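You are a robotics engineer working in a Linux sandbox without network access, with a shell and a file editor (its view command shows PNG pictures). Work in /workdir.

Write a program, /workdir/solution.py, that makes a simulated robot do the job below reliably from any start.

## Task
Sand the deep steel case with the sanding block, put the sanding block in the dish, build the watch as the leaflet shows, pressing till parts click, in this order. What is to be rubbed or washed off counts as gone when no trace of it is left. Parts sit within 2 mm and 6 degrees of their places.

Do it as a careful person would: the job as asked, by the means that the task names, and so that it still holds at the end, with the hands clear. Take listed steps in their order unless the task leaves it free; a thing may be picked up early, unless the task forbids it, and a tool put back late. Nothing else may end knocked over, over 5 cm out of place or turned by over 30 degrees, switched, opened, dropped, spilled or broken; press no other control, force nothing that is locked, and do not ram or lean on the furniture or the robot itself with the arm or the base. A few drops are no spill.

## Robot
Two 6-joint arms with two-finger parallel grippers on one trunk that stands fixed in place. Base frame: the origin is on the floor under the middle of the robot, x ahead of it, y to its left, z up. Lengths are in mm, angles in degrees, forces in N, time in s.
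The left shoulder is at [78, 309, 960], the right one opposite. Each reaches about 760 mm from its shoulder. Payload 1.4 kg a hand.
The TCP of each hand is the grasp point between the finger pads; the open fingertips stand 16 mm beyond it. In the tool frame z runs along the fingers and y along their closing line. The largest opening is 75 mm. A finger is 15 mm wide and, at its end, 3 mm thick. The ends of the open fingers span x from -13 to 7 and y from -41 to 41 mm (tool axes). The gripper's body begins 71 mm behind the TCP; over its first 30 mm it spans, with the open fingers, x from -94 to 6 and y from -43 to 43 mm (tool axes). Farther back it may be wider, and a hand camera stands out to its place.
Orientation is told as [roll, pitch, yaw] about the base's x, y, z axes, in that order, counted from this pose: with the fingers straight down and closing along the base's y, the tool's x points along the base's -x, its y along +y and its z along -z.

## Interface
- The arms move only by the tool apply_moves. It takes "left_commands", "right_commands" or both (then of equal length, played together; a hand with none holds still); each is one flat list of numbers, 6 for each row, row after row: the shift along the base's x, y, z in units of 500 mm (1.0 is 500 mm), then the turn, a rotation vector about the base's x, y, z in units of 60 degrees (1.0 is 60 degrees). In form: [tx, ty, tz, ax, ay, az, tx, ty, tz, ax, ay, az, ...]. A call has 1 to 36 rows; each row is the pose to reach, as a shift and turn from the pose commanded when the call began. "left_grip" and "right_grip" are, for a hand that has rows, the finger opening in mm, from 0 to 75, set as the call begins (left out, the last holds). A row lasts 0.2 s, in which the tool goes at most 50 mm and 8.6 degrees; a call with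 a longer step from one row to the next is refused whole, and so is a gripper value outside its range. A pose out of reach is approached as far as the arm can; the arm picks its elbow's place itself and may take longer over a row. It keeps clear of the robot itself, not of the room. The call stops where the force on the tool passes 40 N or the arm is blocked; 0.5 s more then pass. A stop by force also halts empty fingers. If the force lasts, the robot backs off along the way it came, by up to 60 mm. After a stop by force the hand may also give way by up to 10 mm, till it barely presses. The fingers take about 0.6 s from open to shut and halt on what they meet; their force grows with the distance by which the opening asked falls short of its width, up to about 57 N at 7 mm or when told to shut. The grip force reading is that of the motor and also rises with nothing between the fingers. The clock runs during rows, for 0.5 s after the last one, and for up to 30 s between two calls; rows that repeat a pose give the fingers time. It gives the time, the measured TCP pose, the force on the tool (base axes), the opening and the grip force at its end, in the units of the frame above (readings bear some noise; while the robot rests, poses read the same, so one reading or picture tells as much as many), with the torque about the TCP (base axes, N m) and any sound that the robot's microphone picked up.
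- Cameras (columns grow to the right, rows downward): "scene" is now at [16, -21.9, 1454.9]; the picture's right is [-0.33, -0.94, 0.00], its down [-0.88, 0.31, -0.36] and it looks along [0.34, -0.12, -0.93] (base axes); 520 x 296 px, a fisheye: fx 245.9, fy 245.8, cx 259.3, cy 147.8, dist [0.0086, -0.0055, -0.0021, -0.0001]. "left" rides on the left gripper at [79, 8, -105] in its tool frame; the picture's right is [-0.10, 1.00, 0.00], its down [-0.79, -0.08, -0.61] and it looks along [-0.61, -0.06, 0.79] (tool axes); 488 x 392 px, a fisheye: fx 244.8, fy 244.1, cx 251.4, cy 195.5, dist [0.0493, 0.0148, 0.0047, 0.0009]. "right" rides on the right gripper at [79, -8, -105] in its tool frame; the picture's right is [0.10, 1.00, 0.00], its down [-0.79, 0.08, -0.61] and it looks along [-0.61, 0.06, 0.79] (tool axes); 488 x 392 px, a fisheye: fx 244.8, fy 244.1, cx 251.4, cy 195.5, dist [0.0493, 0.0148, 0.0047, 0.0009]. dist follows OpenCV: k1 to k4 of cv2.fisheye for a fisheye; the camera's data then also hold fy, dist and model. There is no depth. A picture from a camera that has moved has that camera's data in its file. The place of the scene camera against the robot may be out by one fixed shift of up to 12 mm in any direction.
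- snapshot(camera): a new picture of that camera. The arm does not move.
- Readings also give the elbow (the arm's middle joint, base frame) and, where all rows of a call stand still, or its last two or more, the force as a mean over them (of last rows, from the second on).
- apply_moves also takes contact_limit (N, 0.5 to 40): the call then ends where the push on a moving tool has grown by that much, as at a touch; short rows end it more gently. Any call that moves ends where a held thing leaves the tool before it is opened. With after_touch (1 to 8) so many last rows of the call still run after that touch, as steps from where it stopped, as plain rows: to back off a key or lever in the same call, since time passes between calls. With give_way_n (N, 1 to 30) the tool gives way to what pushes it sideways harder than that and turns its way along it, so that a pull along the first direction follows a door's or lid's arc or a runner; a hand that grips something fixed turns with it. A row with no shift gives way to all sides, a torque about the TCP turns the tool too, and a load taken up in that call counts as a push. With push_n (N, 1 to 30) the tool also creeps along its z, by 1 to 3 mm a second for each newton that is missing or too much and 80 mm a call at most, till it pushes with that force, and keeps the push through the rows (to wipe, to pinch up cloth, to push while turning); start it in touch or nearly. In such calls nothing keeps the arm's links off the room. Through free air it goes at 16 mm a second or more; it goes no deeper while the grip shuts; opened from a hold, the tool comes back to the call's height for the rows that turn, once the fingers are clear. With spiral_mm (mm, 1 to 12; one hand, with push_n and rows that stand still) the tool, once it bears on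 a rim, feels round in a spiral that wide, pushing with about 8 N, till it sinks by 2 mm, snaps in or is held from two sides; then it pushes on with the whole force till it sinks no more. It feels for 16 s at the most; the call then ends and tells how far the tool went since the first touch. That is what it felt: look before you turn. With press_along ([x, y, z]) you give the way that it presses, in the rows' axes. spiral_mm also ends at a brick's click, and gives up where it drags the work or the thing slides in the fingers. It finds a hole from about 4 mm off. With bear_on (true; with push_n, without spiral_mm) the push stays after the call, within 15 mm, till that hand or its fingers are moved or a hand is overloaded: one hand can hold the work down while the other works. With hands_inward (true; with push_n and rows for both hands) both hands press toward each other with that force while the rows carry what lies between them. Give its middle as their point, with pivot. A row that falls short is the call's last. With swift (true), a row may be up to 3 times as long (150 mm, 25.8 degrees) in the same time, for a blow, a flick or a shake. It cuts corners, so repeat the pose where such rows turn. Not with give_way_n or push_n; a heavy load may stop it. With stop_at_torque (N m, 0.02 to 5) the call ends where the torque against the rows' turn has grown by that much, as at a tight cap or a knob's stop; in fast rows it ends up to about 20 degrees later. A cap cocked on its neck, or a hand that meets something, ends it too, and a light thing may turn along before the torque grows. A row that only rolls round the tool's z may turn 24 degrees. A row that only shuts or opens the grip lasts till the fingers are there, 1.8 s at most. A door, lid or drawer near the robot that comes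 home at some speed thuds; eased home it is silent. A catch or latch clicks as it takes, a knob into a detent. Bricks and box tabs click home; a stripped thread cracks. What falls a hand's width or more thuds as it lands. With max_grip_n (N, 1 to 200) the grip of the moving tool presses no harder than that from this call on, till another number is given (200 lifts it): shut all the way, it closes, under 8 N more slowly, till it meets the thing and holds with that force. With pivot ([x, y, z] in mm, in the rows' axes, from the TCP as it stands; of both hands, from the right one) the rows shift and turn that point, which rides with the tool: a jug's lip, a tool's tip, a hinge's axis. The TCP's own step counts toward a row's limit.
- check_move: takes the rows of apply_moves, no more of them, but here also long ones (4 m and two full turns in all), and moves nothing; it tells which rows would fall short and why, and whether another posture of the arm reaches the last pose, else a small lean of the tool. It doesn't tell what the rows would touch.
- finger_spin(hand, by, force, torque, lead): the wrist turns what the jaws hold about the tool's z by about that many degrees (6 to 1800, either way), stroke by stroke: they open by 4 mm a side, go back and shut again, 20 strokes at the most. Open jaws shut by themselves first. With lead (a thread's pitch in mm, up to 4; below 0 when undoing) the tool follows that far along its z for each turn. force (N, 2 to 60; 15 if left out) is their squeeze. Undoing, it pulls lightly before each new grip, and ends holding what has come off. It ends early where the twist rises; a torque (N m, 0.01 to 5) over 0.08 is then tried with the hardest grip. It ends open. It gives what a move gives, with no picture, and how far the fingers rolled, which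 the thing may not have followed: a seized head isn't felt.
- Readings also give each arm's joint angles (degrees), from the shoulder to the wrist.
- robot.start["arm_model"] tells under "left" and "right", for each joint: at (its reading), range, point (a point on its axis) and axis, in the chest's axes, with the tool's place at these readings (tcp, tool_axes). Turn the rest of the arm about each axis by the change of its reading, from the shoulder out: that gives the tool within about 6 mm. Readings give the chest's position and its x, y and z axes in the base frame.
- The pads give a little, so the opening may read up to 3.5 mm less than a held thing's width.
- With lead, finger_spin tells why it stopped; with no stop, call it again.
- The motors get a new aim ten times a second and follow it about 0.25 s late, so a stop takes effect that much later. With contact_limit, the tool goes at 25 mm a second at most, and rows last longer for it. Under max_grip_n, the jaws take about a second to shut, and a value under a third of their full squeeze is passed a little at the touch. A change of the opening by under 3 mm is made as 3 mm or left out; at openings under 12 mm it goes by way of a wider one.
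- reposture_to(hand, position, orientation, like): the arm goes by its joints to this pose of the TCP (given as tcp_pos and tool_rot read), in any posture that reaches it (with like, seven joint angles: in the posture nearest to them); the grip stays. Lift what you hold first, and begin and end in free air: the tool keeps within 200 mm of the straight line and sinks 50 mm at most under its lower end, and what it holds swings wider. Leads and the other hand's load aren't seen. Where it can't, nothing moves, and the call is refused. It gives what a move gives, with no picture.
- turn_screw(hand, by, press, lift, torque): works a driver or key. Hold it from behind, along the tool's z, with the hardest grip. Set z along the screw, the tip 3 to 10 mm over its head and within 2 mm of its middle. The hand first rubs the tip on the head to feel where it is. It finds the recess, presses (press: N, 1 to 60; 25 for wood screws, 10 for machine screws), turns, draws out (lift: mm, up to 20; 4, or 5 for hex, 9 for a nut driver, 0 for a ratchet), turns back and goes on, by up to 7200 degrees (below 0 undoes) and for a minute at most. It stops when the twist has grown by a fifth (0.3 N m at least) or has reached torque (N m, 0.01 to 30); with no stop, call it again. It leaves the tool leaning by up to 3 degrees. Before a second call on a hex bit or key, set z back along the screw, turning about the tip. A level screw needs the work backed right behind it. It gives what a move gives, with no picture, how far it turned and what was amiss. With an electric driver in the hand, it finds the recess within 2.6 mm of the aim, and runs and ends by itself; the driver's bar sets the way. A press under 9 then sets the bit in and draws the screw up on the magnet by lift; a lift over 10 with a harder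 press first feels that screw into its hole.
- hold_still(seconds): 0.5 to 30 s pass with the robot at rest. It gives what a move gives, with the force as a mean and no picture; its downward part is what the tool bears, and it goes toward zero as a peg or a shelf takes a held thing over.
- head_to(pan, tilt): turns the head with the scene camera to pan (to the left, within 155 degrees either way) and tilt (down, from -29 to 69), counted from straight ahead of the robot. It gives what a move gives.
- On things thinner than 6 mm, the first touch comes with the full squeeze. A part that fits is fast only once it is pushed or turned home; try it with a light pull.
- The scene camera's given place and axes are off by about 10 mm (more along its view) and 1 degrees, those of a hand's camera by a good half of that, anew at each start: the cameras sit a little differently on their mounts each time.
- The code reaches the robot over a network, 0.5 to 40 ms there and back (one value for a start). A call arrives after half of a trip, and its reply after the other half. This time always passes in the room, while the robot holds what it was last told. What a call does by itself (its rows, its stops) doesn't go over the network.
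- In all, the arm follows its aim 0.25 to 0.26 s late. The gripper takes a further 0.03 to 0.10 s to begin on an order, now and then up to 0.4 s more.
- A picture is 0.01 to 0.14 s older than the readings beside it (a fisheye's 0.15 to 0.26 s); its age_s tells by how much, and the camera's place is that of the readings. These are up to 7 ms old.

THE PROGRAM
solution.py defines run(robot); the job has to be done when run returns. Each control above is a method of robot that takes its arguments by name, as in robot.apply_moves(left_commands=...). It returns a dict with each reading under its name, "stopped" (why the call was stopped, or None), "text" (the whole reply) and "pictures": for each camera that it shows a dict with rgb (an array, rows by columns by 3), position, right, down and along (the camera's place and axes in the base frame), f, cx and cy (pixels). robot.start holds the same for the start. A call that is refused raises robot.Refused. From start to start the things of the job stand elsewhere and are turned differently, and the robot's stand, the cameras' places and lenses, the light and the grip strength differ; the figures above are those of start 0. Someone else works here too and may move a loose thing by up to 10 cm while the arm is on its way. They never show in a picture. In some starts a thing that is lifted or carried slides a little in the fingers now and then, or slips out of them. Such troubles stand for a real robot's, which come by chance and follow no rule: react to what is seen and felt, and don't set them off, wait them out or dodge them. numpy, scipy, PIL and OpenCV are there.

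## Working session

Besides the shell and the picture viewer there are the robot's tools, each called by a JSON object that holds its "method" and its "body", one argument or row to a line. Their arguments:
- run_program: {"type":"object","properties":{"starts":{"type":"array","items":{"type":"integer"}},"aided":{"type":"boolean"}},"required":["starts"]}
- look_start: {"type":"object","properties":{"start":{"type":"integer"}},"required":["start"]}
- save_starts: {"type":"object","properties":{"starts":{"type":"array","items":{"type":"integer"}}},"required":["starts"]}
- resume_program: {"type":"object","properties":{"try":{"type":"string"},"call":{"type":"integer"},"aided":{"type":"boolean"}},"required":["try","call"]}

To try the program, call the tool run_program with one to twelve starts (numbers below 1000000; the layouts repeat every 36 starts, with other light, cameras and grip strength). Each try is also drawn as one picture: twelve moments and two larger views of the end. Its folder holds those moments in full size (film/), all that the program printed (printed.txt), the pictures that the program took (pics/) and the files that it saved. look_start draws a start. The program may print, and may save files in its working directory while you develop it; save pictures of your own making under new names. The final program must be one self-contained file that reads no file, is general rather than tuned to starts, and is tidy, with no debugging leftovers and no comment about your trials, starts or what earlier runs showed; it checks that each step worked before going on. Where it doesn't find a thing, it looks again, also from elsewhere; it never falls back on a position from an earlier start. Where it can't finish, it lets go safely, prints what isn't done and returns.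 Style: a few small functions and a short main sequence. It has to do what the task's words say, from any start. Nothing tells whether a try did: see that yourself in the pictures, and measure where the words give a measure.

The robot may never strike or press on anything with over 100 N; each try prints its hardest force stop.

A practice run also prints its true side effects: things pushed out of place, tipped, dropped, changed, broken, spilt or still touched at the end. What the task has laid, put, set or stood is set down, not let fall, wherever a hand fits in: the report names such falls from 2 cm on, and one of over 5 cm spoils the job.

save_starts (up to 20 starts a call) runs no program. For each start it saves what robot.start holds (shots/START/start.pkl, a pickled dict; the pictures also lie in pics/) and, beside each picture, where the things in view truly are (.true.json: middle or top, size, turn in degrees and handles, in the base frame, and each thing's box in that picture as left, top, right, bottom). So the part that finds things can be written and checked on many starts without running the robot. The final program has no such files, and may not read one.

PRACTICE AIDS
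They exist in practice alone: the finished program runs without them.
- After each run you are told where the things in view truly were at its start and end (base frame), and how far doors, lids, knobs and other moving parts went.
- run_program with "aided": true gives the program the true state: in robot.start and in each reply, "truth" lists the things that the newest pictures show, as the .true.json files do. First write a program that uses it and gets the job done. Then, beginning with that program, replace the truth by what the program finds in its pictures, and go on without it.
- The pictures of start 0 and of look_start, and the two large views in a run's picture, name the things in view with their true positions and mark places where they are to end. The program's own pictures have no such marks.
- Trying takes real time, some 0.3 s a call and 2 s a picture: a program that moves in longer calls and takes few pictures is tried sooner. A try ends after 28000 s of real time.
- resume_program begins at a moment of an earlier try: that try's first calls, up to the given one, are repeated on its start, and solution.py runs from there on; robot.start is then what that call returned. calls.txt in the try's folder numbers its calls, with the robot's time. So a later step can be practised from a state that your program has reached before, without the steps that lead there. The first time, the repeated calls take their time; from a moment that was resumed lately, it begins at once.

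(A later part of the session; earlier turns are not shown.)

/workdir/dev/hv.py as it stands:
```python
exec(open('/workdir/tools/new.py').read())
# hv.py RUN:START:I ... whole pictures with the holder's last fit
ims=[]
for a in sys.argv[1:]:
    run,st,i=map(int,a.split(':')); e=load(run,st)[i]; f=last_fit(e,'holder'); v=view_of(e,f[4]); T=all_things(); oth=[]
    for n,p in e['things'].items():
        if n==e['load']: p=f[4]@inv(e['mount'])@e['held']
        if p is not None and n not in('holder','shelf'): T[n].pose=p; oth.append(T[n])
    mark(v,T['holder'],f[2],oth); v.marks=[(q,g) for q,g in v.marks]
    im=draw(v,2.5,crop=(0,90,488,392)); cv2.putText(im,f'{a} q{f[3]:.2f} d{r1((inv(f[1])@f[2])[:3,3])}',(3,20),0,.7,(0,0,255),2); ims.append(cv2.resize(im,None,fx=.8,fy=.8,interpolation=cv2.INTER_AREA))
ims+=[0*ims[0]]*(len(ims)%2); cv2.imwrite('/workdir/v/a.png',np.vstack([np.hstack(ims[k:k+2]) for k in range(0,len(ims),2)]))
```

{"method": "run_program", "body": {
  "starts": [292,321,310,319,305,291],
  "aided": true
}}

```text
start 292: the program ran to its end; ended at 1251 s after 757 calls; force stops 0; side effects: ww buckle is still touched; picture: runs/057_start292/film.png
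truly, at the start (base frame, mm): sanding block middle [355.0, -197.0, 751.0], turned -165.0 degrees; deep steel case middle [522.0, -100.0, 768.0], turned -90.0 degrees; dish top [530.0, -325.0, 744.0], turned -90.0 degrees; movement ring middle [444.0, 130.0, 759.0], turned -93.0 degrees; dial movement middle [440.0, 61.0, 760.0], turned -163.0 degrees; domed watch glass middle [388.0, 133.0, 759.0], turned -93.0 degrees; fluted bezel middle [384.0, 63.0, 760.0], turned -93.0 degrees; buckle strap middle [355.0, -288.0, 753.0], turned 7.0 degrees; tail strap middle [428.0, -305.0, 759.0], turned -90.0 degrees; strap rest middle [406.0, -306.0, 748.0], turned -90.0 degrees; dish middle [530.0, -325.0, 747.0], turned -90.0 degrees; watch leaflet middle [701.0, -178.0, 873.0], turned -89.0 degrees; watch parts board middle [414.0, 97.0, 749.0], turned -93.0 degrees; red tin middle [440.0, -545.0, 752.0], turned -80.0 degrees
truly, at the end (base frame, mm): sanding block middle [530.0, -327.0, 755.0], turned -120.0 degrees; deep steel case middle [522.0, -101.0, 768.0], turned -91.0 degrees; dish top [530.0, -325.0, 744.0], turned -90.0 degrees; dial movement middle [519.0, -101.0, 768.0], turned -88.0 degrees; domed watch glass middle [520.0, -101.0, 774.0], turned 146.0 degrees; fluted bezel middle [520.0, -101.0, 775.0], turned -69.0 degrees; buckle strap middle [505.0, -32.0, 766.0], turned -83.0 degrees; tail strap middle [428.0, -305.0, 759.0], turned -90.0 degrees; watch parts board middle [414.0, 97.0, 749.0], turned -93.0 degrees; watch leaflet middle [701.0, -178.0, 873.0], turned -89.0 degrees; strap rest middle [406.0, -305.0, 748.0], turned -90.0 degrees; dish middle [530.0, -325.0, 747.0], turned -90.0 degrees
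truly, parts that move: parcel box left front ear turns from 90 (shut) to 0 (open) degrees: -0 at the start, -0 to -0 on the way, -0 at the end; parcel box left side turns from 90 (shut) to 0 (open) degrees: 0 at the start, 0 to 0 on the way, 0 at the end; parcel box left back ear turns from 90 (shut) to 0 (open) degrees: 0 at the start, 0 to 0 on the way, 0 at the end
the movement ring slipped out
the bezel did not click
the bezel did not click
the bezel did not click
the buckle strap does not stay where it was seen
CRASH RuntimeError: clock limit

start 321: the program ran to its end; ended at 1169 s after 710 calls; force stops 0; side effects: none; picture: runs/057_start321/film.png
truly, at the start (base frame, mm): sanding block middle [287.0, -17.0, 751.0], turned 163.0 degrees; deep steel case middle [422.0, 50.0, 768.0], turned -90.0 degrees; dish top [430.0, -175.0, 744.0], turned -90.0 degrees; movement ring middle [357.0, 224.0, 759.0], turned -94.0 degrees; dial movement middle [352.0, 154.0, 760.0], turned -164.0 degrees; domed watch glass middle [302.0, 228.0, 759.0], turned -94.0 degrees; fluted bezel middle [297.0, 158.0, 760.0], turned -94.0 degrees; buckle strap middle [381.0, -145.0, 749.0], turned 90.0 degrees; tail strap middle [312.0, -162.0, 759.0], turned -95.0 degrees; watch parts board middle [327.0, 191.0, 749.0], turned -94.0 degrees; strap rest middle [290.0, -162.0, 748.0], turned -95.0 degrees; dish middle [430.0, -175.0, 747.0], turned -90.0 degrees; watch leaflet middle [620.0, -96.0, 873.0], turned -96.0 degrees; red tin middle [340.0, -395.0, 752.0], turned -80.0 degrees
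truly, at the end (base frame, mm): sanding block middle [429.0, -177.0, 755.0], turned -121.0 degrees; deep steel case middle [422.0, 51.0, 768.0], turned -90.0 degrees; dish top [431.0, -175.0, 744.0], turned -91.0 degrees; dial movement middle [420.0, 51.0, 768.0], turned -90.0 degrees; domed watch glass middle [420.0, 51.0, 774.0], turned -94.0 degrees; fluted bezel middle [420.0, 51.0, 775.0], turned 148.0 degrees; buckle strap middle [420.0, 117.0, 764.0], turned -90.0 degrees; tail strap middle [421.0, -30.0, 764.0], turned -89.0 degrees; red tin middle [340.0, -395.0, 752.0], turned -80.0 degrees; parcel box left front ear middle [318.0, -492.0, 741.0], turned to -0.0 degrees (shut 90.0, open 0.0); parcel box left side middle [411.0, -492.0, 741.0], turned to 0.0 degrees (shut 90.0, open 0.0); parcel box inner wall middle [271.0, -620.0, 741.0], turned to 0.0 degrees (shut 90.0, open 0.0); parcel box wall top middle [296.0, -620.0, 741.0], turned to -0.0 degrees (shut 90.0, open 0.0); strap carton middle [460.0, -400.0, 749.0], turned -6.0 degrees; parcel box front wall middle [321.0, -620.0, 741.0], turned to -0.0 degrees (shut 90.0, open 0.0); watch parts board middle [327.0, 191.0, 749.0], turned -94.0 degrees
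truly, parts that move: parcel box left front ear turns from 90 (shut) to 0 (open) degrees: -0 at the start, -0 to -0 on the way, -0 at the end; parcel box left side turns from 90 (shut) to 0 (open) degrees: 0 at the start, 0 to 0 on the way, 0 at the end; parcel box wall top turns from 90 (shut) to 0 (open) degrees: -0 at the start, -0 to -0 on the way, -0 at the end; parcel box inner wall turns from 90 (shut) to 0 (open) degrees: 0 at the start, 0 to 0 on the way, 0 at the end; parcel box front wall turns from 90 (shut) to 0 (open) degrees: -0 at the start, -0 to -0 on the way, -0 at the end; parcel box left back ear turns from 90 (shut) to 0 (open) degrees: 0 at the start, 0 to 0 on the way, 0 at the end
the left arm does not get to its place
the left arm does not get to its place
the left arm can't reach

start 310: the program ran to its end; ended at 1282 s after 584 calls; force stops 0; side effects: none; picture: runs/057_start310/film.png
truly, at the start (base frame, mm): sanding block middle [491.0, 33.0, 751.0], turned 103.0 degrees; deep steel case middle [572.0, 50.0, 768.0], turned -90.0 degrees; dish top [580.0, -175.0, 744.0], turned -90.0 degrees; movement ring middle [498.0, 237.0, 759.0], turned -93.0 degrees; dial movement middle [494.0, 167.0, 760.0], turned -163.0 degrees; domed watch glass middle [442.0, 240.0, 759.0], turned -93.0 degrees; fluted bezel middle [438.0, 170.0, 760.0], turned -93.0 degrees; buckle strap middle [404.0, -131.0, 755.0], turned 11.0 degrees; tail strap middle [475.0, -106.0, 759.0], turned -63.0 degrees; watch parts board middle [468.0, 204.0, 749.0], turned -93.0 degrees; strap rest middle [455.0, -117.0, 748.0], turned -63.0 degrees; dish middle [580.0, -175.0, 747.0], turned -90.0 degrees; red tin middle [490.0,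 -395.0, 752.0], turned -80.0 degrees
truly, at the end (base frame, mm): sanding block middle [583.0, -173.0, 757.0], turned -59.0 degrees; deep steel case middle [572.0, 50.0, 768.0], turned -90.0 degrees; dish top [581.0, -175.0, 744.0], turned -90.0 degrees; movement ring middle [498.0, 237.0, 759.0], turned -93.0 degrees; dial movement middle [494.0, 167.0, 760.0], turned -163.0 degrees; domed watch glass middle [442.0, 240.0, 759.0], turned -93.0 degrees; fluted bezel middle [438.0, 170.0, 760.0], turned -93.0 degrees; buckle strap middle [404.0, -131.0, 755.0], turned 11.0 degrees; tail strap middle [475.0, -106.0, 759.0], turned -63.0 degrees; dish middle [581.0, -175.0, 747.0], turned -90.0 degrees; strap rest middle [455.0, -117.0, 748.0], turned -63.0 degrees; red tin middle [490.0, -395.0, 752.0], turned -80.0 degrees; strap carton middle [610.0, -400.0, 749.0], turned -6.0 degrees; parcel box left front ear middle [468.0, -492.0, 741.0], turned to -0.0 degrees (shut 90.0, open 0.0); parcel box left side middle [561.0, -492.0, 741.0], turned to 0.0 degrees (shut 90.0, open 0.0); watch leaflet middle [792.0, 40.0, 873.0], turned -74.0 degrees
truly, parts that move: parcel box left front ear turns from 90 (shut) to 0 (open) degrees: -0 at the start, -0 to -0 on the way, -0 at the end; parcel box inner wall turns from 90 (shut) to 0 (open) degrees: 0 at the start, 0 to 0 on the way, 0 at the end; parcel box wall top turns from 90 (shut) to 0 (open) degrees: -0 at the start, -0 to -0 on the way, -0 at the end; parcel box front wall turns from 90 (shut) to 0 (open) degrees: -0 at the start, -0 to -0 on the way, -0 at the end; parcel box left side turns from 90 (shut) to 0 (open) degrees: 0 at the start, 0 to 0 on the way, 0 at the end; parcel box left back ear turns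 from 90 (shut) to 0 (open) degrees: 0 at the start, 0 to 0 on the way, 0 at the end
the block is not in the dish
the right arm does not get to its place
the right arm does not get to its place
the sanding block is not to be seen
the sanding block is not to be seen
the sanding block is not to be seen
CRASH RuntimeError: clock limit

start 319: the program ran to its end; ended at 784 s after 504 calls; force stops 0; side effects: none; picture: runs/057_start319/film.png
truly, at the start (base frame, mm): sanding block middle [295.0, 171.0, 751.0], turned 47.0 degrees; deep steel case middle [422.0, 100.0, 768.0], turned -90.0 degrees; dish top [426.0, -95.0, 744.0], turned -165.0 degrees; movement ring middle [368.0, 322.0, 759.0], turned -91.0 degrees; dial movement middle [367.0, 252.0, 760.0], turned -161.0 degrees; domed watch glass middle [312.0, 323.0, 759.0], turned -91.0 degrees; fluted bezel middle [311.0, 253.0, 760.0], turned -91.0 degrees; buckle strap middle [262.0, 28.0, 755.0], turned 125.0 degrees; tail strap middle [331.0, -18.0, 759.0], turned -88.0 degrees; strap rest middle [309.0, -19.0, 748.0], turned -88.0 degrees; watch parts board middle [339.0, 288.0, 749.0], turned -91.0 degrees; dish middle [426.0, -95.0, 747.0], turned -165.0 degrees; watch leaflet middle [649.0, 86.0, 873.0], turned -75.0 degrees; red tin middle [340.0, -345.0, 752.0], turned -80.0 degrees
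truly, at the end (base frame, mm): sanding block middle [424.0, -96.0, 755.0], turned 16.0 degrees; deep steel case middle [423.0, 101.0, 768.0], turned -90.0 degrees; dish top [426.0, -95.0, 744.0], turned -165.0 degrees; dial movement middle [420.0, 101.0, 768.0], turned -89.0 degrees; domed watch glass middle [420.0, 101.0, 774.0], turned -91.0 degrees; fluted bezel middle [420.0, 101.0, 775.0], turned 149.0 degrees; buckle strap middle [421.0, 167.0, 764.0], turned -91.0 degrees; tail strap middle [421.0, 20.0, 764.0], turned -90.0 degrees; parcel box left front ear middle [319.0, -442.0, 741.0], turned to -0.0 degrees (shut 90.0, open 0.0); red tin middle [340.0, -345.0, 752.0], turned -80.0 degrees; watch parts board middle [339.0, 288.0, 749.0], turned -91.0 degrees; parcel box inner wall middle [271.0, -570.0, 741.0], turned to 0.0 degrees (shut 90.0, open 0.0); parcel box wall top middle [296.0, -570.0, 741.0], turned to -0.0 degrees (shut 90.0, open 0.0); parcel box front wall middle [321.0, -570.0, 741.0], turned to -0.0 degrees (shut 90.0, open 0.0); parcel box left side middle [411.0, -442.0, 741.0], turned to 0.0 degrees (shut 90.0, open 0.0); parcel box middle [412.0, -570.0, 741.0], turned -90.0 degrees
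truly, parts that move: parcel box left front ear turns from 90 (shut) to 0 (open) degrees: -0 at the start, -0 to -0 on the way, -0 at the end; parcel box left side turns from 90 (shut) to 0 (open) degrees: 0 at the start, 0 to 0 on the way, 0 at the end; parcel box left back ear turns from 90 (shut) to 0 (open) degrees: 0 at the start, 0 to 0 on the way, 0 at the end; parcel box front wall turns from 90 (shut) to 0 (open) degrees: -0 at the start, -0 to -0 on the way, -0 at the end; parcel box inner wall turns from 90 (shut) to 0 (open) degrees: 0 at the start, 0 to 0 on the way, 0 at the end; parcel box wall top turns from 90 (shut) to 0 (open) degrees: -0 at the start, -0 to -0 on the way, -0 at the end

start 305: the program ran to its end; ended at 1251 s after 719 calls; force stops 0; side effects: none; picture: runs/057_start305/film.png
truly, at the start (base frame, mm): sanding block middle [510.0, 44.0, 751.0], turned 124.0 degrees; deep steel case middle [572.0, 0.0, 768.0], turned -90.0 degrees; dish top [580.0, -225.0, 744.0], turned -90.0 degrees; movement ring middle [523.0, 236.0, 759.0], turned -57.0 degrees; dial movement middle [561.0, 177.0, 760.0], turned -127.0 degrees; domed watch glass middle [476.0, 205.0, 759.0], turned -57.0 degrees; fluted bezel middle [514.0, 147.0, 760.0], turned -57.0 degrees; buckle strap middle [466.0, -45.0, 742.0], turned -137.0 degrees; tail strap middle [467.0, -240.0, 759.0], turned -64.0 degrees; strap rest middle [448.0, -251.0, 748.0], turned -64.0 degrees; dish middle [580.0, -225.0, 747.0], turned -90.0 degrees; watch parts board middle [518.0, 191.0, 749.0], turned -57.0 degrees; red tin middle [490.0, -445.0, 752.0], turned -80.0 degrees
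truly, at the end (base frame, mm): sanding block middle [578.0, -224.0, 755.0], turned -30.0 degrees; deep steel case middle [572.0, -1.0, 768.0], turned -90.0 degrees; dish top [580.0, -225.0, 744.0], turned -90.0 degrees; dial movement middle [570.0, -1.0, 768.0], turned -88.0 degrees; domed watch glass middle [570.0, -1.0, 774.0], turned 33.0 degrees; fluted bezel middle [570.0, -1.0, 775.0], turned -148.0 degrees; buckle strap middle [551.0, 68.0, 748.0], turned -88.0 degrees; tail strap middle [467.0, -240.0, 759.0], turned -64.0 degrees; watch parts board middle [518.0, 191.0, 749.0], turned -57.0 degrees; red tin middle [490.0, -445.0, 752.0], turned -80.0 degrees; parcel box left front ear middle [468.0, -542.0, 741.0], turned to -0.0 degrees (shut 90.0, open 0.0); watch leaflet middle [799.0, -82.0, 873.0], turned -102.0 degrees; strap rest middle [448.0, -251.0, 748.0], turned -64.0 degrees; dish middle [580.0, -225.0, 747.0], turned -90.0 degrees; parcel box inner wall middle [421.0, -670.0, 741.0], turned to 0.0 degrees (shut 90.0, open 0.0); parcel box wall top middle [446.0, -670.0, 741.0], turned to -0.0 degrees (shut 90.0, open 0.0)
truly, parts that move: parcel box left front ear turns from 90 (shut) to 0 (open) degrees: -0 at the start, -0 to -0 on the way, -0 at the end; parcel box inner wall turns from 90 (shut) to 0 (open) degrees: 0 at the start, 0 to 0 on the way, 0 at the end; parcel box wall top turns from 90 (shut) to 0 (open) degrees: -0 at the start, -0 to -0 on the way, -0 at the end; parcel box left side turns from 90 (shut) to 0 (open) degrees: 0 at the start, 0 to 0 on the way, 0 at the end; parcel box front wall turns from 90 (shut) to 0 (open) degrees: -0 at the start, -0 to -0 on the way, -0 at the end; parcel box left back ear turns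 from 90 (shut) to 0 (open) degrees: 0 at the start, 0 to 0 on the way, 0 at the end; parcel box left lid wing turns from 90 (shut) to 0 (open) degrees: 0 at the start, 0 to 0 on the way, 0 at the end
the buckle strap did not click
the left arm does not get to its place
CRASH RuntimeError: clock limit

start 291: the program ran to its end; ended at 1217 s after 733 calls; force stops 0; side effects: none; picture: runs/057_start291/film.png
truly, at the start (base frame, mm): sanding block middle [475.0, 43.0, 751.0], turned 116.0 degrees; deep steel case middle [572.0, 50.0, 768.0], turned -90.0 degrees; dish top [567.0, -165.0, 744.0], turned 16.0 degrees; movement ring middle [564.0, 275.0, 759.0], turned -88.0 degrees; dial movement middle [567.0, 205.0, 760.0], turned -158.0 degrees; domed watch glass middle [508.0, 273.0, 759.0], turned -88.0 degrees; fluted bezel middle [511.0, 203.0, 760.0], turned -88.0 degrees; buckle strap middle [451.0, -238.0, 747.0], turned -69.0 degrees; tail strap middle [457.0, -152.0, 759.0], turned -77.0 degrees; strap rest middle [436.0, -158.0, 748.0], turned -77.0 degrees; dish middle [567.0, -165.0, 747.0], turned 16.0 degrees; watch parts board middle [538.0, 239.0, 749.0], turned -88.0 degrees; red tin middle [490.0, -395.0, 752.0], turned -80.0 degrees
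truly, at the end (base frame, mm): sanding block middle [567.0, -166.0, 755.0], turned -74.0 degrees; deep steel case middle [572.0, 49.0, 768.0], turned -93.0 degrees; dish top [567.0, -165.0, 744.0], turned 16.0 degrees; dial movement middle [569.0, 49.0, 768.0], turned -92.0 degrees; domed watch glass middle [570.0, 49.0, 774.0], turned -151.0 degrees; fluted bezel middle [570.0, 49.0, 775.0], turned -86.0 degrees; buckle strap middle [572.0, 115.0, 764.0], turned -92.0 degrees; tail strap middle [565.0, -32.0, 764.0], turned -93.0 degrees; red tin middle [490.0, -395.0, 752.0], turned -80.0 degrees; parcel box left front ear middle [468.0, -492.0, 741.0], turned to -0.0 degrees (shut 90.0, open 0.0); parcel box inner wall middle [421.0, -620.0, 741.0], turned to 0.0 degrees (shut 90.0, open 0.0); parcel box wall top middle [446.0, -620.0, 741.0], turned to -0.0 degrees (shut 90.0, open 0.0); parcel box front wall middle [471.0, -620.0, 741.0], turned to -0.0 degrees (shut 90.0, open 0.0); strap rest middle [436.0, -158.0, 748.0], turned -77.0 degrees; parcel box left side middle [561.0, -492.0, 741.0], turned to 0.0 degrees (shut 90.0, open 0.0); watch parts board middle [538.0, 239.0, 749.0], turned -88.0 degrees
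truly, parts that move: parcel box left front ear turns from 90 (shut) to 0 (open) degrees: -0 at the start, -0 to -0 on the way, -0 at the end; parcel box inner wall turns from 90 (shut) to 0 (open) degrees: 0 at the start, 0 to 0 on the way, 0 at the end; parcel box wall top turns from 90 (shut) to 0 (open) degrees: -0 at the start, -0 to -0 on the way, -0 at the end; parcel box left side turns from 90 (shut) to 0 (open) degrees: 0 at the start, 0 to 0 on the way, 0 at the end; parcel box front wall turns from 90 (shut) to 0 (open) degrees: -0 at the start, -0 to -0 on the way, -0 at the end; parcel box left back ear turns from 90 (shut) to 0 (open) degrees: 0 at the start, 0 to 0 on the way, 0 at the end; parcel box left lid wing turns from 90 (shut) to 0 (open) degrees: 0 at the start, 0 to 0 on the way, 0 at the end; parcel box back wall turns from 90 (shut) to 0 (open) degrees: -0 at the start, -0 to -0 on the way, -0 at the end
```

```bash
cd /workdir; ./lg 057 310 'STEP 4' 75 1 'detect parts\|detect tail\|detect buckle\|detect strap rest\|detect dial\|detect glass\|detect bezel\|detect movement' | cut -c1-210
```

```text
 98.3 STEP 4 @49
 98.3 > put_block_away @49
 129.1 regain [0.2 0 0.2] 30.8
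 132.7 look #8 right (-51.7 -244.9 134.8 y-74.7 t8.0) holder 0.25 shift [0.2 0.8 -0.1]
 132.7 detect sanding block any NO #8 0.00 q 0.00 next [] (-79.1 -16.6 0 y103.1 t0.0) T[-79 -17 0..22 y103 t0] E[-0.3 0.4 0 0.1d]
 132.7 > take sanding block 0.00 [] @54
 132.7 route sanding block right tool (-78.7 -18.4 26.5 y103.1 t19.9) lean 20 goal 7 cpu 0.1
 147.2 regain [-0.6 -1.5 -2.6] 0.7
 148.3 detect sanding block ok #9 0.84 q 0.91 next [] (-79 -18.3 1.1 y103.4 t0.4) T[-79 -17 0..22 y103 t0] E[-0.2 -1.2 1.1 0.4d]
 148.3 look #9 right (-85.5 -18.4 39.3 y102.2 t19.1) holder 0.83 shift [-3.9 -2.6 -4.1]
 148.3 detect sanding block any ok #9 0.84 q 0.91 next [] (-79 -18.3 1 y103.4 t0.4) T[-79 -17 0..22 y103 t0] E[-0.2 -1.2 1 0.4d]
 148.3 route sanding block right tool (-78.5 -19.9 26.8 y103.4 t19.7) lean 20 goal 7 cpu 0.1
 154.2 arrive [-1.7 0.2 3.9] F [-5.9, -4.0, 1.0]
 159.3 arrive [-1.1 -0.3 0] F [3.6, 2.2, -0.6]
 160.5 detect sanding block NO #10 0.14 q 0.25 next [] (-85 -15.2 0.5 y101.3 t0.6) T[-84 -19 0..25 y103 t90] E[-1.1 3.7 -1.5 -1.7d]
 160.5 look #10 right (-80.2 -15.1 11.3 y103.3 t19.6) holder 0.79 shift [-0.1 -0.1 -0.4]
 162.3 grip 0 -> 21.2 drift [1 0.6 1.6]
 164.9 look #11 right (-80.9 -15.8 27.2 y103.3 t19.3) holder 0.76 shift [-0.2 -0.2 -0.1] | load q 0.22 d [0 0 0][0 0 0] at (-80.1 -19.4 15.5 y103.4 t0.7) T[-80 -18 16..41 y103 t90] E[-0.2 -1.3 -2.5 0.
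 164.9 route sanding block right tool (-79.6 -21 42.3 y103.3 t19.3) lean 20 goal 7 cpu 0.0
 164.9 > land right dish (0 0 4 y-150 t0.0) 3.50 4 @74
 167.4 regain [-0.5 -0.4 -2.7] 0.7
 180.5 look #12 right (9.5 -226.1 59 y-59.2 t19.1) holder 0.28 shift [-0.3 0.8 0.1] | load q 0.22 d [0 0 0][0 0 0] at (7.7 -222.8 47.2 y-59.1 t1.0) T[9 -217 49..75 y-59 t91] E[-1.5 -6 -3.8 -0.1d]
 186.5 arrive [-0.7 -0.2 3.1] F [3.1, 1.6, 0.8]
 187.7 detect dish ok #13 0.58 q 0.90 next [] (8 -231.7 -2.2 y91.6 t0.7) T[10 -225 0..14 y-90 t0] E[-2.3 -6.7 -2 1.6d]
 187.7 look #13 right (8.7 -233.7 13.5 y-58.8 t19.8) holder 0.25 shift [-0.1 0 0] | load q 0.23 d [0 0 0][0 0 0] at (6.9 -230.6 1.7 y-58.7 t0.4) T[8 -224 4..30 y-59 t90] E[-1.4 -6.6 -4.3 0.3d]
 187.7 > let_go right @87
 189.3 grip 33.5 -> 33.1 drift [-0.9 -0.3 -2.2]
 199.8 look #14 right (-53.2 -252.4 128.8 y-74.6 t8.1) holder 0.10 shift [-0.5 0.2 -0.2]
 199.8 detect sanding block any NO #14 0.20 q 0.34 next [] (6.6 -231.8 2.1 y-59.5 t0.2) T[8 -224 4..29 y-59 t90] E[-1.7 -7.8 -3.9 -0.5d]
 199.8 ! put_block_away Trouble('the block is not in the dish')
 199.8 PRINT the block is not in the dish
 199.8 > put_block_away @96
 203.9 look #15 right (-51.9 -252.6 131.7 y-74.9 t8.1) holder 0.10 shift [0.1 0.3 0.3]
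 203.9 detect sanding block any NO #15 0.19 q 0.33 next [] (6.3 -232 2 y-59.6 t0.1) T[8 -224 4..29 y-59 t90] E[-1.9 -8 -4 -0.6d]
 203.9 > take sanding block 0.00 [] @101
 203.9 route sanding block right tool (6.4 -230.1 26.2 y121.3 t2.1) lean 2 goal 0 cpu 0.1
 220.9 detect dish ok #16 0.58 q 0.88 next [] (8.9 -230.6 -2.2 y89.5 t0.3) T[10 -225 0..14 y-90 t0] E[-1.3 -5.6 -2 -0.5d]
 220.9 detect sanding block NO #16 0.16 q 0.27 next [] (5.3 -227.9 2.3 y-59.2 t0.4) T[8 -224 4..29 y-59 t90] E[-2.8 -3.9 -3.7 -0.2d]
 220.9 look #16 right (6.9 -231 47.2 y121 t2.1) holder 0.46 shift [0.1 -0.4 -0]
 220.9 detect sanding block any NO #16 0.16 q 0.27 next [] (5.3 -227.9 2.3 y-59.2 t0.4) T[8 -224 4..29 y-59 t90] E[-2.8 -3.9 -3.7 -0.2d]
 220.9 > search sanding block @107
 238.1 look #17 right (-54.8 -252 123.7 y-74.7 t7.9) holder 0.12 shift [-0.5 -0.1 -1.2]
 238.1 detect dish any ok #17 0.80 q 1.00 next [0.28] (7.1 -230.3 -1.6 y90.1 t0.7) T[10 -225 0..14 y-90 t0] E[-3.2 -5.4 -1.4 0.1d]
 238.1 detect sanding block any NO #17 0.19 q 0.33 next [] (6.2 -231.4 2.6 y-59.3 t0.1) T[8 -224 4..29 y-59 t90] E[-2 -7.4 -3.4 -0.3d]
 240.3 regain [0.1 0.2 -0.6] 2.2
 246.5 look #18 right (-80 -183.3 122.9 y-15 t8.0) holder 0.93 shift [1.2 2.1 -1.1]
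 246.5 detect dish any ok #18 0.56 q 1.00 next [0.23] (10.1 -225.4 -1 y90.3 t0.7) T[10 -225 0..14 y-90 t0] E[-0.2 -0.4 -0.8 0.3d]
 246.5 detect sanding block any NO #18 0.17 q 0.32 next [] (10.3 -226.2 3.1 y-58.9 t0.0) T[8 -224 4..29 y-59 t90] E[2.1 -2.2 -2.9 0.1d]
 249.5 regain [0.3 -0.1 -0.3] 3.0
 254.8 look #19 right (7.2 -299.3 129.4 y-0.2 t20.0) holder 0.97 shift [-0.1 0.3 0.1]
 254.8 detect dish any ok #19 0.80 q 1.00 next [] (8.9 -230.2 -1.6 y89.9 t0.4) T[10 -225 0..14 y-90 t0] E[-1.3 -5.1 -1.4 -0.1d]
 254.8 detect sanding block any NO #19 0.23 q 0.30 next [0.14] (-8.2 -238.3 2.2 y120.7 t0.1) T[8 -224 4..29 y-59 t90] E[-16.4 -14.3 -3.8 -0.3d]
 257.1 regain [0 0.1 0] 2.3
 261.9 look #20 right (-77.8 -300.9 123.8 y0 t7.8) holder 0.96 shift [0.1 0.3 -0.3]
 261.9 detect dish any ok #20 0.70 q 1.00 next [0.25] (9.7 -226.6 0.2 y90.5 t0.2) T[10 -225 0..14 y-90 t0] E[-0.5 -1.6 0.4 0.5d]
 261.9 detect sanding block any ok #20 0.49 q 0.64 next [0.17] (-8.5 -235.5 4.1 y120.8 t0.1) T[8 -224 4..29 y-59 t90] E[-16.7 -11.6 -1.9 -0.2d]
 261.9 route sanding block right tool (-9.1 -234.7 29.4 y120.8 t8.1) lean 8 goal 1 cpu 0.1
 264 regain [-0.2 -0.2 -0.4] 2.1
 275.5 detect sanding block NO #21 0.03 q 0.03 next [] (-12.1 -231.2 9.8 y121.4 t15.7) T[8 -224 4..29 y-59 t90] E[-17.4 -7.5 3.4 0.4d]
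 275.5 look #21 right (-10.3 -235.1 47.5 y120.3 t8.0) holder 0.56 shift [0 -0.5 0.1]
 275.5 detect sanding block any NO #21 0.03 q 0.03 next [] (-12.1 -231.2 9.8 y121.4 t15.7) T[8 -224 4..29 y-59 t90] E[-17.4 -7.5 3.4 0.4d]
 275.5 route sanding block right tool (-9.1 -234.7 29.4 y120.8 t8.1) lean 8 goal 1 cpu 0.1
 282.2 arrive [2.5 -0.2 15.4] F [-3.7, -0.7, 5.8]
 288.3 arrive [2.5 -0.2 15.3] F [-2.1, 0.5, 6.1]
 294.1 arrive [2.5 0.5 15.3] F [-7.0, -2.2, 6.5]
 295.2 detect dish ok #22 0.61 q 0.99 next [] (11 -227.9 -2.6 y90.1 t0.5) T[10 -225 0..14 y-90 t0] E[0.9 -2.9 -2.4 0.1d]
 295.2 detect sanding block NO #22 0.03 q 0.04 next [] (-12 -233.5 8.2 y122.4 t16.2) T[9 -224 4..29 y-59 t90] E[-18.1 -9.5 1.7 1.4d]
 295.2 look #22 right (-9.1 -232.4 29.2 y120.4 t7.5) holder 0.60 shift [0.1 -0.3 0.3]
 301.4 arrive [2.7 0.5 15.4] F [-3.9, -1.4, 5.8]
 307.1 arrive [2.6 -0.6 15.4] F [-3.9, -0.3, 5.4]
 312.9 arrive [2.2 0.2 15.7] F [-0.9, 0.9, 5.8]
 314 detect dish ok #23 0.61 q 0.97 next [] (11.1 -227.7 -2.4 y90.2 t0.5) T[10 -225 0..14 y-90 t0] E[0.9 -2.6 -2.2 0.2d]
 314 detect sanding block NO #23 0.03 q 0.02 next [] (-11.6 -234 8.5 y123.3 t16.1) T[9 -224 4..29 y-59 t90] E[-17.8 -10.1 2 2.3d]
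 314 look #23 right (-9.9 -232.6 29.3 y120.6 t7.7) holder 0.61 shift [0 -0.1 0]
 320.1 arrive [3.7 0.3 15.4] F [-5.0, -1.6, 6.1]
```

```bash
cd /workdir && python3 dev/hv.py 57:310:9 57:310:10; sed -n 56,72p runs/057_start310/calls.txt | cut -c1-260
```

```text
56 141.5 s apply_moves
57 146.5 s apply_moves
58 147.2 s reposture_to
59 148.3 s hold_still
60 148.4 s snapshot
61 150.8 s apply_moves
62 152.0 s apply_moves
63 153.1 s apply_moves
64 154.2 s apply_moves
65 155.8 s apply_moves
66 157.0 s apply_moves
67 158.2 s apply_moves
68 159.3 s apply_moves
69 160.5 s hold_still
70 160.5 s snapshot
71 162.3 s apply_moves
72 163.8 s apply_moves
```

View /workdir/v/a.png

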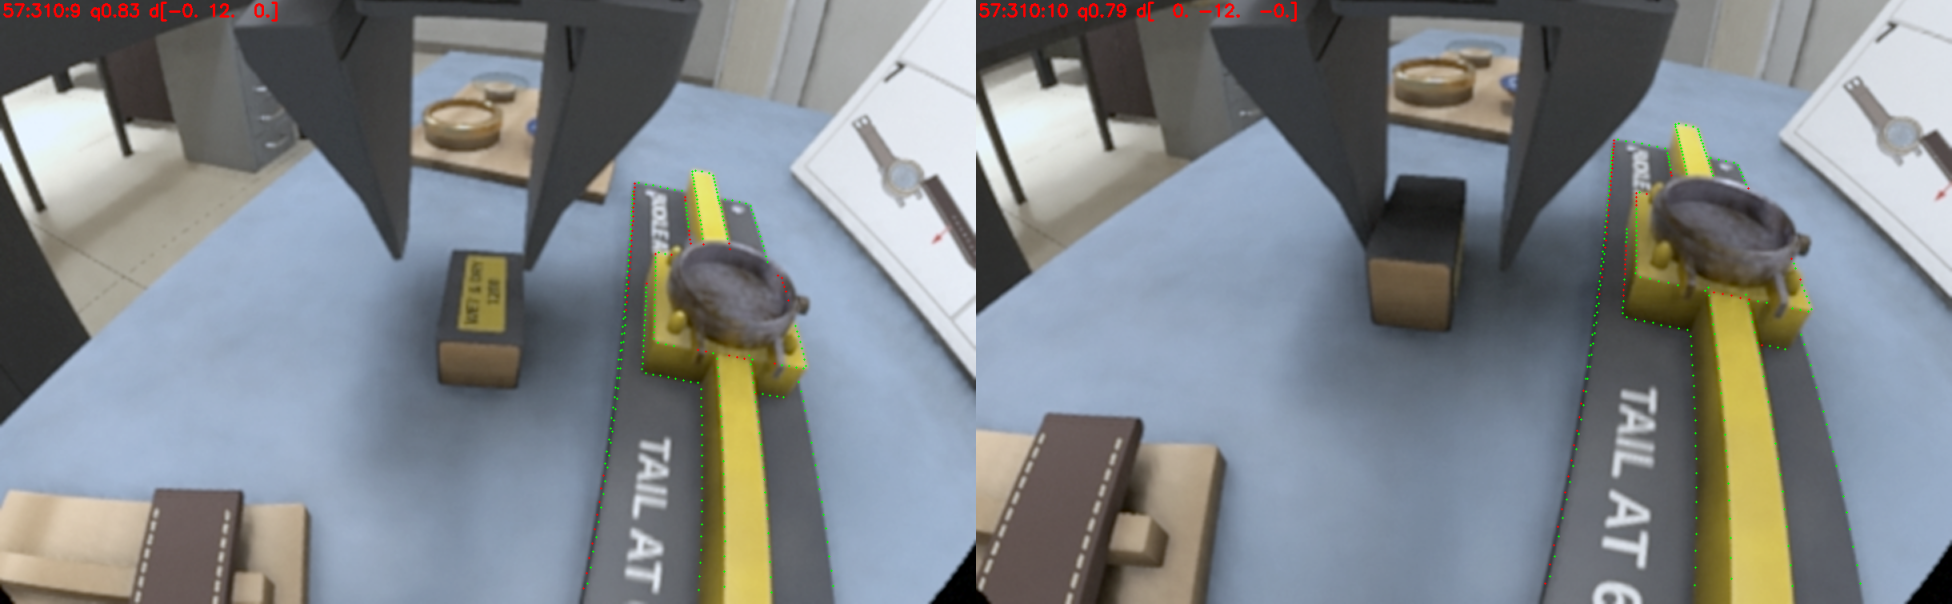

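```bash
cd /workdir && grep -H 'slipped out' runs/*/printed.txt | sed 's/printed.txt://' | sort | uniq -c; for d in runs/0[345]*_start*; do n=$(grep -c '> take' $d/log.txt 2>/dev/null); echo -n "${d##*/}:$n "; done; echo; ./lg 057 292 'STEP 5' 30 1 'detect parts\|detect tail\|detect buckle\|detect strap rest\|detect dial\|detect glass\|detect bezel' | cut -c1-200
```

```text
      1 runs/032_start2/trying again: the glass slipped out
      1 runs/042_start291/the bezel slipped out
      1 runs/052_start291/the buckle strap slipped out
      1 runs/056_start297/the buckle strap slipped out
      1 runs/057_start292/the movement ring slipped out
030_start15:0 031_start15:0 032_start0:4 032_start1:8 032_start10:12 032_start11:3 032_start2:10 032_start3:6 032_start4:3 032_start5:6 032_start6:12 032_start7:4 032_start8:3 032_start9:11 033_start146:8 033_start150:1 033_start159:1 033_start168:10 034_start182:1 034_start186:1 034_start195:1 034_start204:1 035_start220:1 035_start222:5 035_start226:10 035_start233:1 035_start239:2 035_start249:5 036_start195:1 036_start204:2 036_start226:1 036_start249:1 037_start182:1 037_start204:1 037_start226:3 037_start249:1 038_start182:1 038_start226:1 039_start182:2 039_start226:2 039_start249:2 040_start257:1 040_start258:1 040_start260:1 040_start284:0 041_start253:8 041_start260:12 041_start269:1 041_start284:7 042_start291:6 042_start293:13 042_start306:8 042_start307:9 042_start311:8 042_start322:9 043_start322: 044_start322: 045_start322: 046_start322: 047_start322: 048_start322: 049_start288: 050_start293: 051_start306:2 052_start291:14 052_start293:12 052_start294:14 052_start305:13 052_start307:9 052_start322:9 053_start307:0 054_start294: 055_start291:8 055_start293:14 055_start294:7 055_start305:12 055_start307:11 055_start320:7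 056_start291:10 056_start292:14 056_start293:7 056_start297:8 056_start305:8 056_start307:9 057_start291:9 057_start292:9 057_start305:11 057_start310:6 057_start319:7 057_start321:11 
 195.8 STEP 5 @93
 195.8 > drop_in movement ring @93
 195.8 > take movement ring 0.00 [] @93
 195.8 route movement ring right tool (-79.9 228.9 37 y45 t20.2) lean 20 goal 0 cpu 0.2
 207.7 detect movement ring ok #15 0.75 q 0.82 next [] (-75.6 234.3 17.5 y0 t0.3) T[-76 230 17..22 y-93 t0] E[0.2 4.2 0.8]
 207.7 look #15 right (-75.5 230.1 44.5 y44.9 t19.7) holder 0.52 shift [0 -1 -2.2]
 207.7 detect movement ring any ok #15 0.75 q 0.82 next [0.19] (-75.6 234.3 17.5 y0 t0.4) T[-76 230 17..22 y-93 t0] E[0.2 4.3 0.8]
 207.7 route movement ring right tool (-77 232.8 35.9 y45 t20.3) lean 20 goal 0 cpu 0.2
 213.9 arrive [-0.6 -0.3 -1.3] F [-0.9, -1.7, -0.1]
 219.6 arrive [-0.5 0.3 -0] F [-2.6, -3.2, 0.2]
 220.7 detect movement ring ok #16 0.53 q 0.66 next [] (-76 234.3 16.6 y0 t0.7) T[-76 230 17..22 y-93 t0] E[-0.2 4.3 -0.1]
 220.7 look #16 right (-73.4 237.2 20.8 y44.9 t20.5) holder 0.35 shift [0 0 0]
 222.4 grip 0 -> 36.2 drift [2 1.5 2.5]
 225 look #17 right (-71.6 238.5 44 y44.7 t21.1) holder 0.44 shift [0 0 0] | load q 0.32 d [0 0 0][0 0 0] at (-76.2 233.9 37.4 y0 t0.7) T[-75 232 39..44 y-93 t1] E[-1.4 2 -2.4]
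 225 route movement ring right tool (-75.7 234.4 58.9 y44.7 t21.1) lean 22 goal 0 cpu 0.0
 225 > land right case (0 0 12.8 y0 t0.0) [0.90 0.90 2.50] @113
 237.3 look #18 right (1.8 4.2 48.6 y44.6 t20.9) holder 0.94 shift [-1.2 -0.1 -0.3] | load q 0.47 d [-0.2 0.4 0.1][-0.2 0 -0] at (-3 0 42.1 y-0.1 t1.2) T[0 2 43..48 y-92 t0] E[-3.2 -1.9 -0.7]
 242.8 arrive [0.6 -0.3 0.7] F [-4.5, -1.7, 2.2]
 243.9 look #19 right (5.5 4.3 42.2 y45 t22.3) holder 0.94 shift [0 0.6 0.4] | load q 0.58 d [3.1 2.6 -0.1][0.6 -0.9 0] at (3.9 2.8 35.5 y0.2 t1.5) T[3 3 36..42 y-92 t1] E[0.7 -0.3 -1.2]
 249.2 arrive [-0.1 -0.4 -1.4] F [3.1, 1.3, 0.5]
 250.3 look #20 right (2.1 -0.4 39.2 y44.6 t20.8) holder 0.93 shift [0.5 -1.6 -0.5] | load q 0.59 d [0 0 0][0.1 -0.2 0] at (0.3 -2 32.6 y-0.1 t0.1) T[0 -3 33..38 y-92 t0] E[0.1 1 -1.1]
 255.7 arrive [-0.5 -1 -1.9] F [7.7, 2.2, -0.7]
 256.8 look #21 right (1.6 0.3 38.9 y44.9 t20.5) holder 0.93 shift [0.2 -0.6 -0.3] | load q 0.62 d [0 0 -0][-0.1 0 0] at (-0.1 -1.3 32.3 y0.2 t0.4) T[0 -2 33..38 y-92 t1] E[-0.3 0.7 -1.4]
 260.2 TEXT ['stopped in row 3 (right hand): the held thing left the tool; the commanded pose is now the measured one'] [-7.7, -2.2, -0.8] width 21.5
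 260.2 ! land Trouble('the movement ring slipped out')
 260.2 ! drop_in Trouble('the movement ring slipped out')
 260.2 PRINT the movement ring slipped out
 260.2 > drop_in movement ring @140
 270.3 look #22 right (19.6 -26.8 60.7 y-44 t7.5) holder 0.95 shift [-2.3 2.3 0.3]
 270.3 STEP 6 @145
```

```bash
cd /workdir && ./lg 057 292 'STEP 8' 100 1 'detect \|regain\|route' | cut -c1-215
```

```text
 444.6 STEP 8 @280
 444.6 > fit_cover bezel 6.80 39 @280
 444.6 > take bezel 0.00 [] @280
 460.1 look #43 right (-136 169.1 45.8 y121.3 t7.7) holder 0.00 shift [0.4 -0.4 -0.2]
 471.2 look #44 right (-132.8 166 45 y15.4 t15.2) holder 0.95 shift [-0.1 0.4 -0.1]
 484.4 look #45 right (-137.7 167.6 47.7 y149.6 t8.1) holder 0.00 shift [0.3 -0.2 0.1]
 490.2 arrive [-0.7 -0.5 -0.2] F [-1.1, -0.4, 0.6]
 491.4 look #46 right (-140.5 168.1 20.8 y149.8 t8.1) holder 0.00 shift [0 0 0.1]
 496.8 arrive [-0.1 -0.6 -0.3] F [-1.5, -1.3, 0.3]
 498 look #47 right (-135.6 165.7 20.4 y150.2 t7.5) holder 0.00 shift [0 0 0]
 499.5 grip 0 -> 45.2 drift [-0.8 -1.1 -0.3]
 502.1 look #48 right (-136.7 164.1 35.8 y150.3 t7.6) holder 0.00 shift [-0.1 -0.1 0.1] | load q 0.48 d [0 0 0][0 0 -0] at (-134.3 162.7 33 y0 t0.5) T[-137 162 33..40 y-93 t0] E[2.5 0.7 0.5]
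 502.1 > land right case (0 0 15.8 y150 t0.0) [0.80 0.80 1.60] @313
 519.7 look #49 right (0.7 -0.8 50.2 y-59.1 t7.8) holder 0.81 shift [-0.5 0.3 0.3] | load q 0.47 d [0 0 0][0 0 -0] at (-0.7 1.6 47.4 y150.6 t0.3) T[1 -2 48..56 y58 t1] E[-1.9 3.6 -1.1]
 524.7 arrive [-0.2 0.5 0.3] F [-0.7, 0.5, 0.3]
 525.8 look #50 right (1.5 -1.8 40.7 y-59.7 t8.1) holder 0.80 shift [0.1 0.2 0.1] | load q 0.49 d [0 0 0][0 0 -0] at (0.1 0.6 37.9 y150 t0.1) T[2 -3 39..47 y57 t1] E[-2.1 3.6 -1.6]
 525.8 > let_go right @326
 527.4 grip 54.5 -> 54.2 drift [-0.2 0.2 -0.2]
 531 look #51 right (-0.2 -2.4 61.3 y-59.7 t8.1) holder 0.81 shift [-0.1 -0.3 -0.1]
 531 > click_in bezel [.] 39 @331
 531 TR before case 2,1 y-90 t0 z22..33 | dial 0,1 y-90 t0 z24..31 | glass 0,1 y148 t0 z32..37 | bezel 1,-4 y56 t14 z25..48
 531 > press bezel 39 @331
 538.7 look #52 right (3.7 -2.3 49.5 y-1.2 t8.1) holder 0.97 shift [0 -1.3 0.5]
 543.6 arrive [0.5 0.6 0.6] F [2.9, 1.4, -0.5]
 544.8 look #53 right (2.8 1.5 42.6 y-0.2 t8.1) holder 0.97 shift [-0.8 0.8 -0.1]
 546.3 stage 5 tip 2.9 F [8.4, 4.4, 4.4]
 548.4 stage 11 tip -4 F [-2.1, -0.3, 8.2]
 549.7 stage 18 tip -5.4 F [-2.2, -0.5, 14.4]
 550.6 stage 26 tip -5.5 F [-0.5, -0.1, 16.1]
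 551.9 TEXT ['stopped in row 2 (right hand): the arm was blocked (hand on something outside); the commanded pose is now the measured one'] [-4.1, -1.0, 1.6] width 40.0
 551.9 stage 38 tip -2.2 F [-4.1, -1.0, 1.6]
 554.3 TR after clicks 0 case -3,-2 y-90 t3 z30..44 | dial -5,-2 y-90 t3 z33..42 | glass -6,-2 y148 t3 z40..48 | bezel -6,-8 y66 t16 z35..57
 560.8 look #55 right (-25.8 -44.3 149.9 y-29.5 t7.4) holder 0.92 shift [0.7 0.8 0.6]
 560.8 < click_in False
 560.8 > pinch bezel @355
 567.6 look #56 right (3.7 -4.2 50.7 y-60 t7.9) holder 0.79 shift [1.1 -1.4 0.4]
 572.9 arrive [-1.7 -1.7 -0.6] F [0.4, 1.1, 0.2]
 577.9 arrive [-1.9 -1.1 1.8] F [-2.1, 0.0, 0.0]
 582.8 arrive [-3.9 -1.9 -1.1] F [2.4, 1.5, 0.0]
 583.9 look #57 right (-2.2 -2.2 32.2 y-59.8 t8.0) holder 0.88 shift [-1.1 1.2 -0.5]
 589 arrive [-3.7 -0.1 0.8] F [1.5, 0.2, 1.4]
 593.9 arrive [-1.6 -0.3 -2] F [-6.8, -3.0, 0.1]
 595 look #58 right (2.8 -1.8 32.4 y-60 t8.0) holder 0.83 shift [0.8 0 0.5]
 596.7 grip 0 -> 42.9 drift [-1 -0.1 -0.7]
 598 grip 56 -> 56 drift [0.2 0.8 0.5]
 599.3 > pinch bezel @387
 609.2 look #59 right (1.6 -0.4 45.5 y39.8 t7.6) holder 0.91 shift [-0.6 -2 -0.2]
 614.6 arrive [0.3 0.1 0.1] F [-0.2, 0.6, -0.1]
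 615.8 look #60 right (2.5 3.6 34.2 y40.5 t8.1) holder 0.89 shift [-0.5 0.8 0.1]
 617.5 grip 0 -> 40 drift [-1.1 1.2 -0.9]
 618.8 grip 56 -> 55.7 drift [0.6 -0.3 0.4]
 620.1 ! fit_cover Trouble('the bezel did not click')
 620.1 PRINT the bezel did not click
 620.1 > fit_cover bezel 6.80 39 @401
 620.1 > click_in bezel [.] 39 @401
 620.1 TR before case 3,0 y-86 t0 z22..33 | dial 1,-1 y-86 t0 z24..31 | glass 1,0 y151 t0 z32..37 | bezel -22,-18 y84 t48 z-1..52
 620.1 > press bezel 39 @401
 626.5 look #61 right (2.2 2.2 46.8 y-4.3 t7.8) holder 0.93 shift [0.1 0.8 0.4]
 631.4 arrive [1 -0.1 -0.1] F [3.7, 1.0, -0.3]
 632.5 look #62 right (4 0.3 41.7 y-4.6 t8.2) holder 0.94 shift [-0.4 0.2 -0.2]
 634.1 stage 5 tip 2 F [2.3, 0.8, 3.3]
 635.6 stage 11 tip -3.7 F [-0.2, 0.6, 9.2]
 636.8 stage 18 tip -5.5 F [0.0, -0.1, 15.0]
 637.7 stage 26 tip -5.6 F [-0.1, -0.2, 15.0]
 638.9 TEXT ['stopped in row 2 (right hand): the arm was blocked; the commanded pose is now the measured one'] [-6.3, -1.9, 1.2] width 40.0
 638.9 stage 38 tip -2.3 F [-6.3, -1.9, 1.2]
 641.3 TR after clicks 0 case -3,-2 y-87 t1 z32..45 | dial -6,-2 y-86 t1 z35..42 | glass -6,-2 y151 t1 z42..48
 647.6 look #64 right (-26.9 -45.5 150.3 y-29.6 t7.7) holder 0.91 shift [0.6 0.7 0.2]
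 647.6 < click_in False
 647.6 > pinch bezel @425
 654.3 look #65 right (2.6 -5.2 49.7 y-56.5 t8.0) holder 0.79 shift [0.8 -1.6 0.7]
 659.5 arrive [8.4 3.7 8.8] F [1.5, 0.9, 2.6]
 664.6 arrive [-1.4 -1.5 -1.9] F [-0.5, 0.1, 0.7]
 669.5 arrive [-1.3 0 -2.3] F [1.7, 1.8, -0.5]
 670.6 look #66 right (-1.2 -1.8 31.2 y-56.5 t8.2) holder 0.89 shift [-0.5 1.1 -0.4]
 675.8 arrive [-1 -1.3 -1.6] F [-2.6, -0.8, -0.8]
 676.9 look #67 right (0.5 -3.8 32.4 y-56.6 t8.1) holder 0.89 shift [0.2 0.2 0.1]
 678.7 grip 0 -> 39.4 drift [1.9 0 2.1]
 680 grip 56 -> 56.3 drift [0.9 0.4 1.2]
 681.4 > pinch bezel @453
 690.9 look #68 right (2.4 -0.5 48.2 y36.6 t7.8) holder 0.94 shift [0 -2.4 0.9]
 696.2 arrive [-0.7 -0.5 -1] F [4.3, 2.2, -0.6]
 697.3 look #69 right (0.3 2.6 32.8 y37.8 t7.9) holder 0.91 shift [-0.5 1 -0.1]
 702.8 arrive [0.3 -0.2 0.7] F [0.8, -0.3, 0.6]
 704 look #70 right (1.8 2.1 34.7 y37.3 t8.0) holder 0.91 shift [-0.3 0.1 0.1]
 705.5 grip 0 -> 39.7 drift [0.6 2 0.7]
 706.8 grip 56 -> 56.5 drift [-0.4 -0.8 0]
 708.1 ! fit_cover Trouble('the bezel did not click')
 708.1 PRINT the bezel did not click
 708.1 > fit_cover bezel 6.80 39 @473
 708.1 > click_in bezel [.] 39 @473
 708.1 TR before case 3,0 y-90 t0 z22..33 | dial 1,0 y-92 t0 z24..31 | glass 1,0 y148 t0 z32..37
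 708.1 > press bezel 39 @473
 718.5 look #71 right (0.7 -1.3 45.2 y-67.4 t8.1) holder 0.78 shift [0.8 0.9 -0.4]
 723.7 arrive [-0.9 -0.9 -2.9] F [2.8, 1.3, -0.3]
 724.8 look #72 right (-1 -3.9 38.7 y-67.5 t8.0) holder 0.79 shift [-0.2 0 -0.3]
 730 arrive [-0.6 -0.5 -1.8] F [5.0, 2.6, -1.4]
 731.2 look #73 right (-0.1 -3 40 y-67.5 t8.0) holder 0.79 shift [0 0.2 -0.2]
 733 stage 5 tip 2.7 F [-2.7, -0.6, 3.0]
 734.5 stage 11 tip 0.4 F [-1.8, -0.8, 10.1]
```

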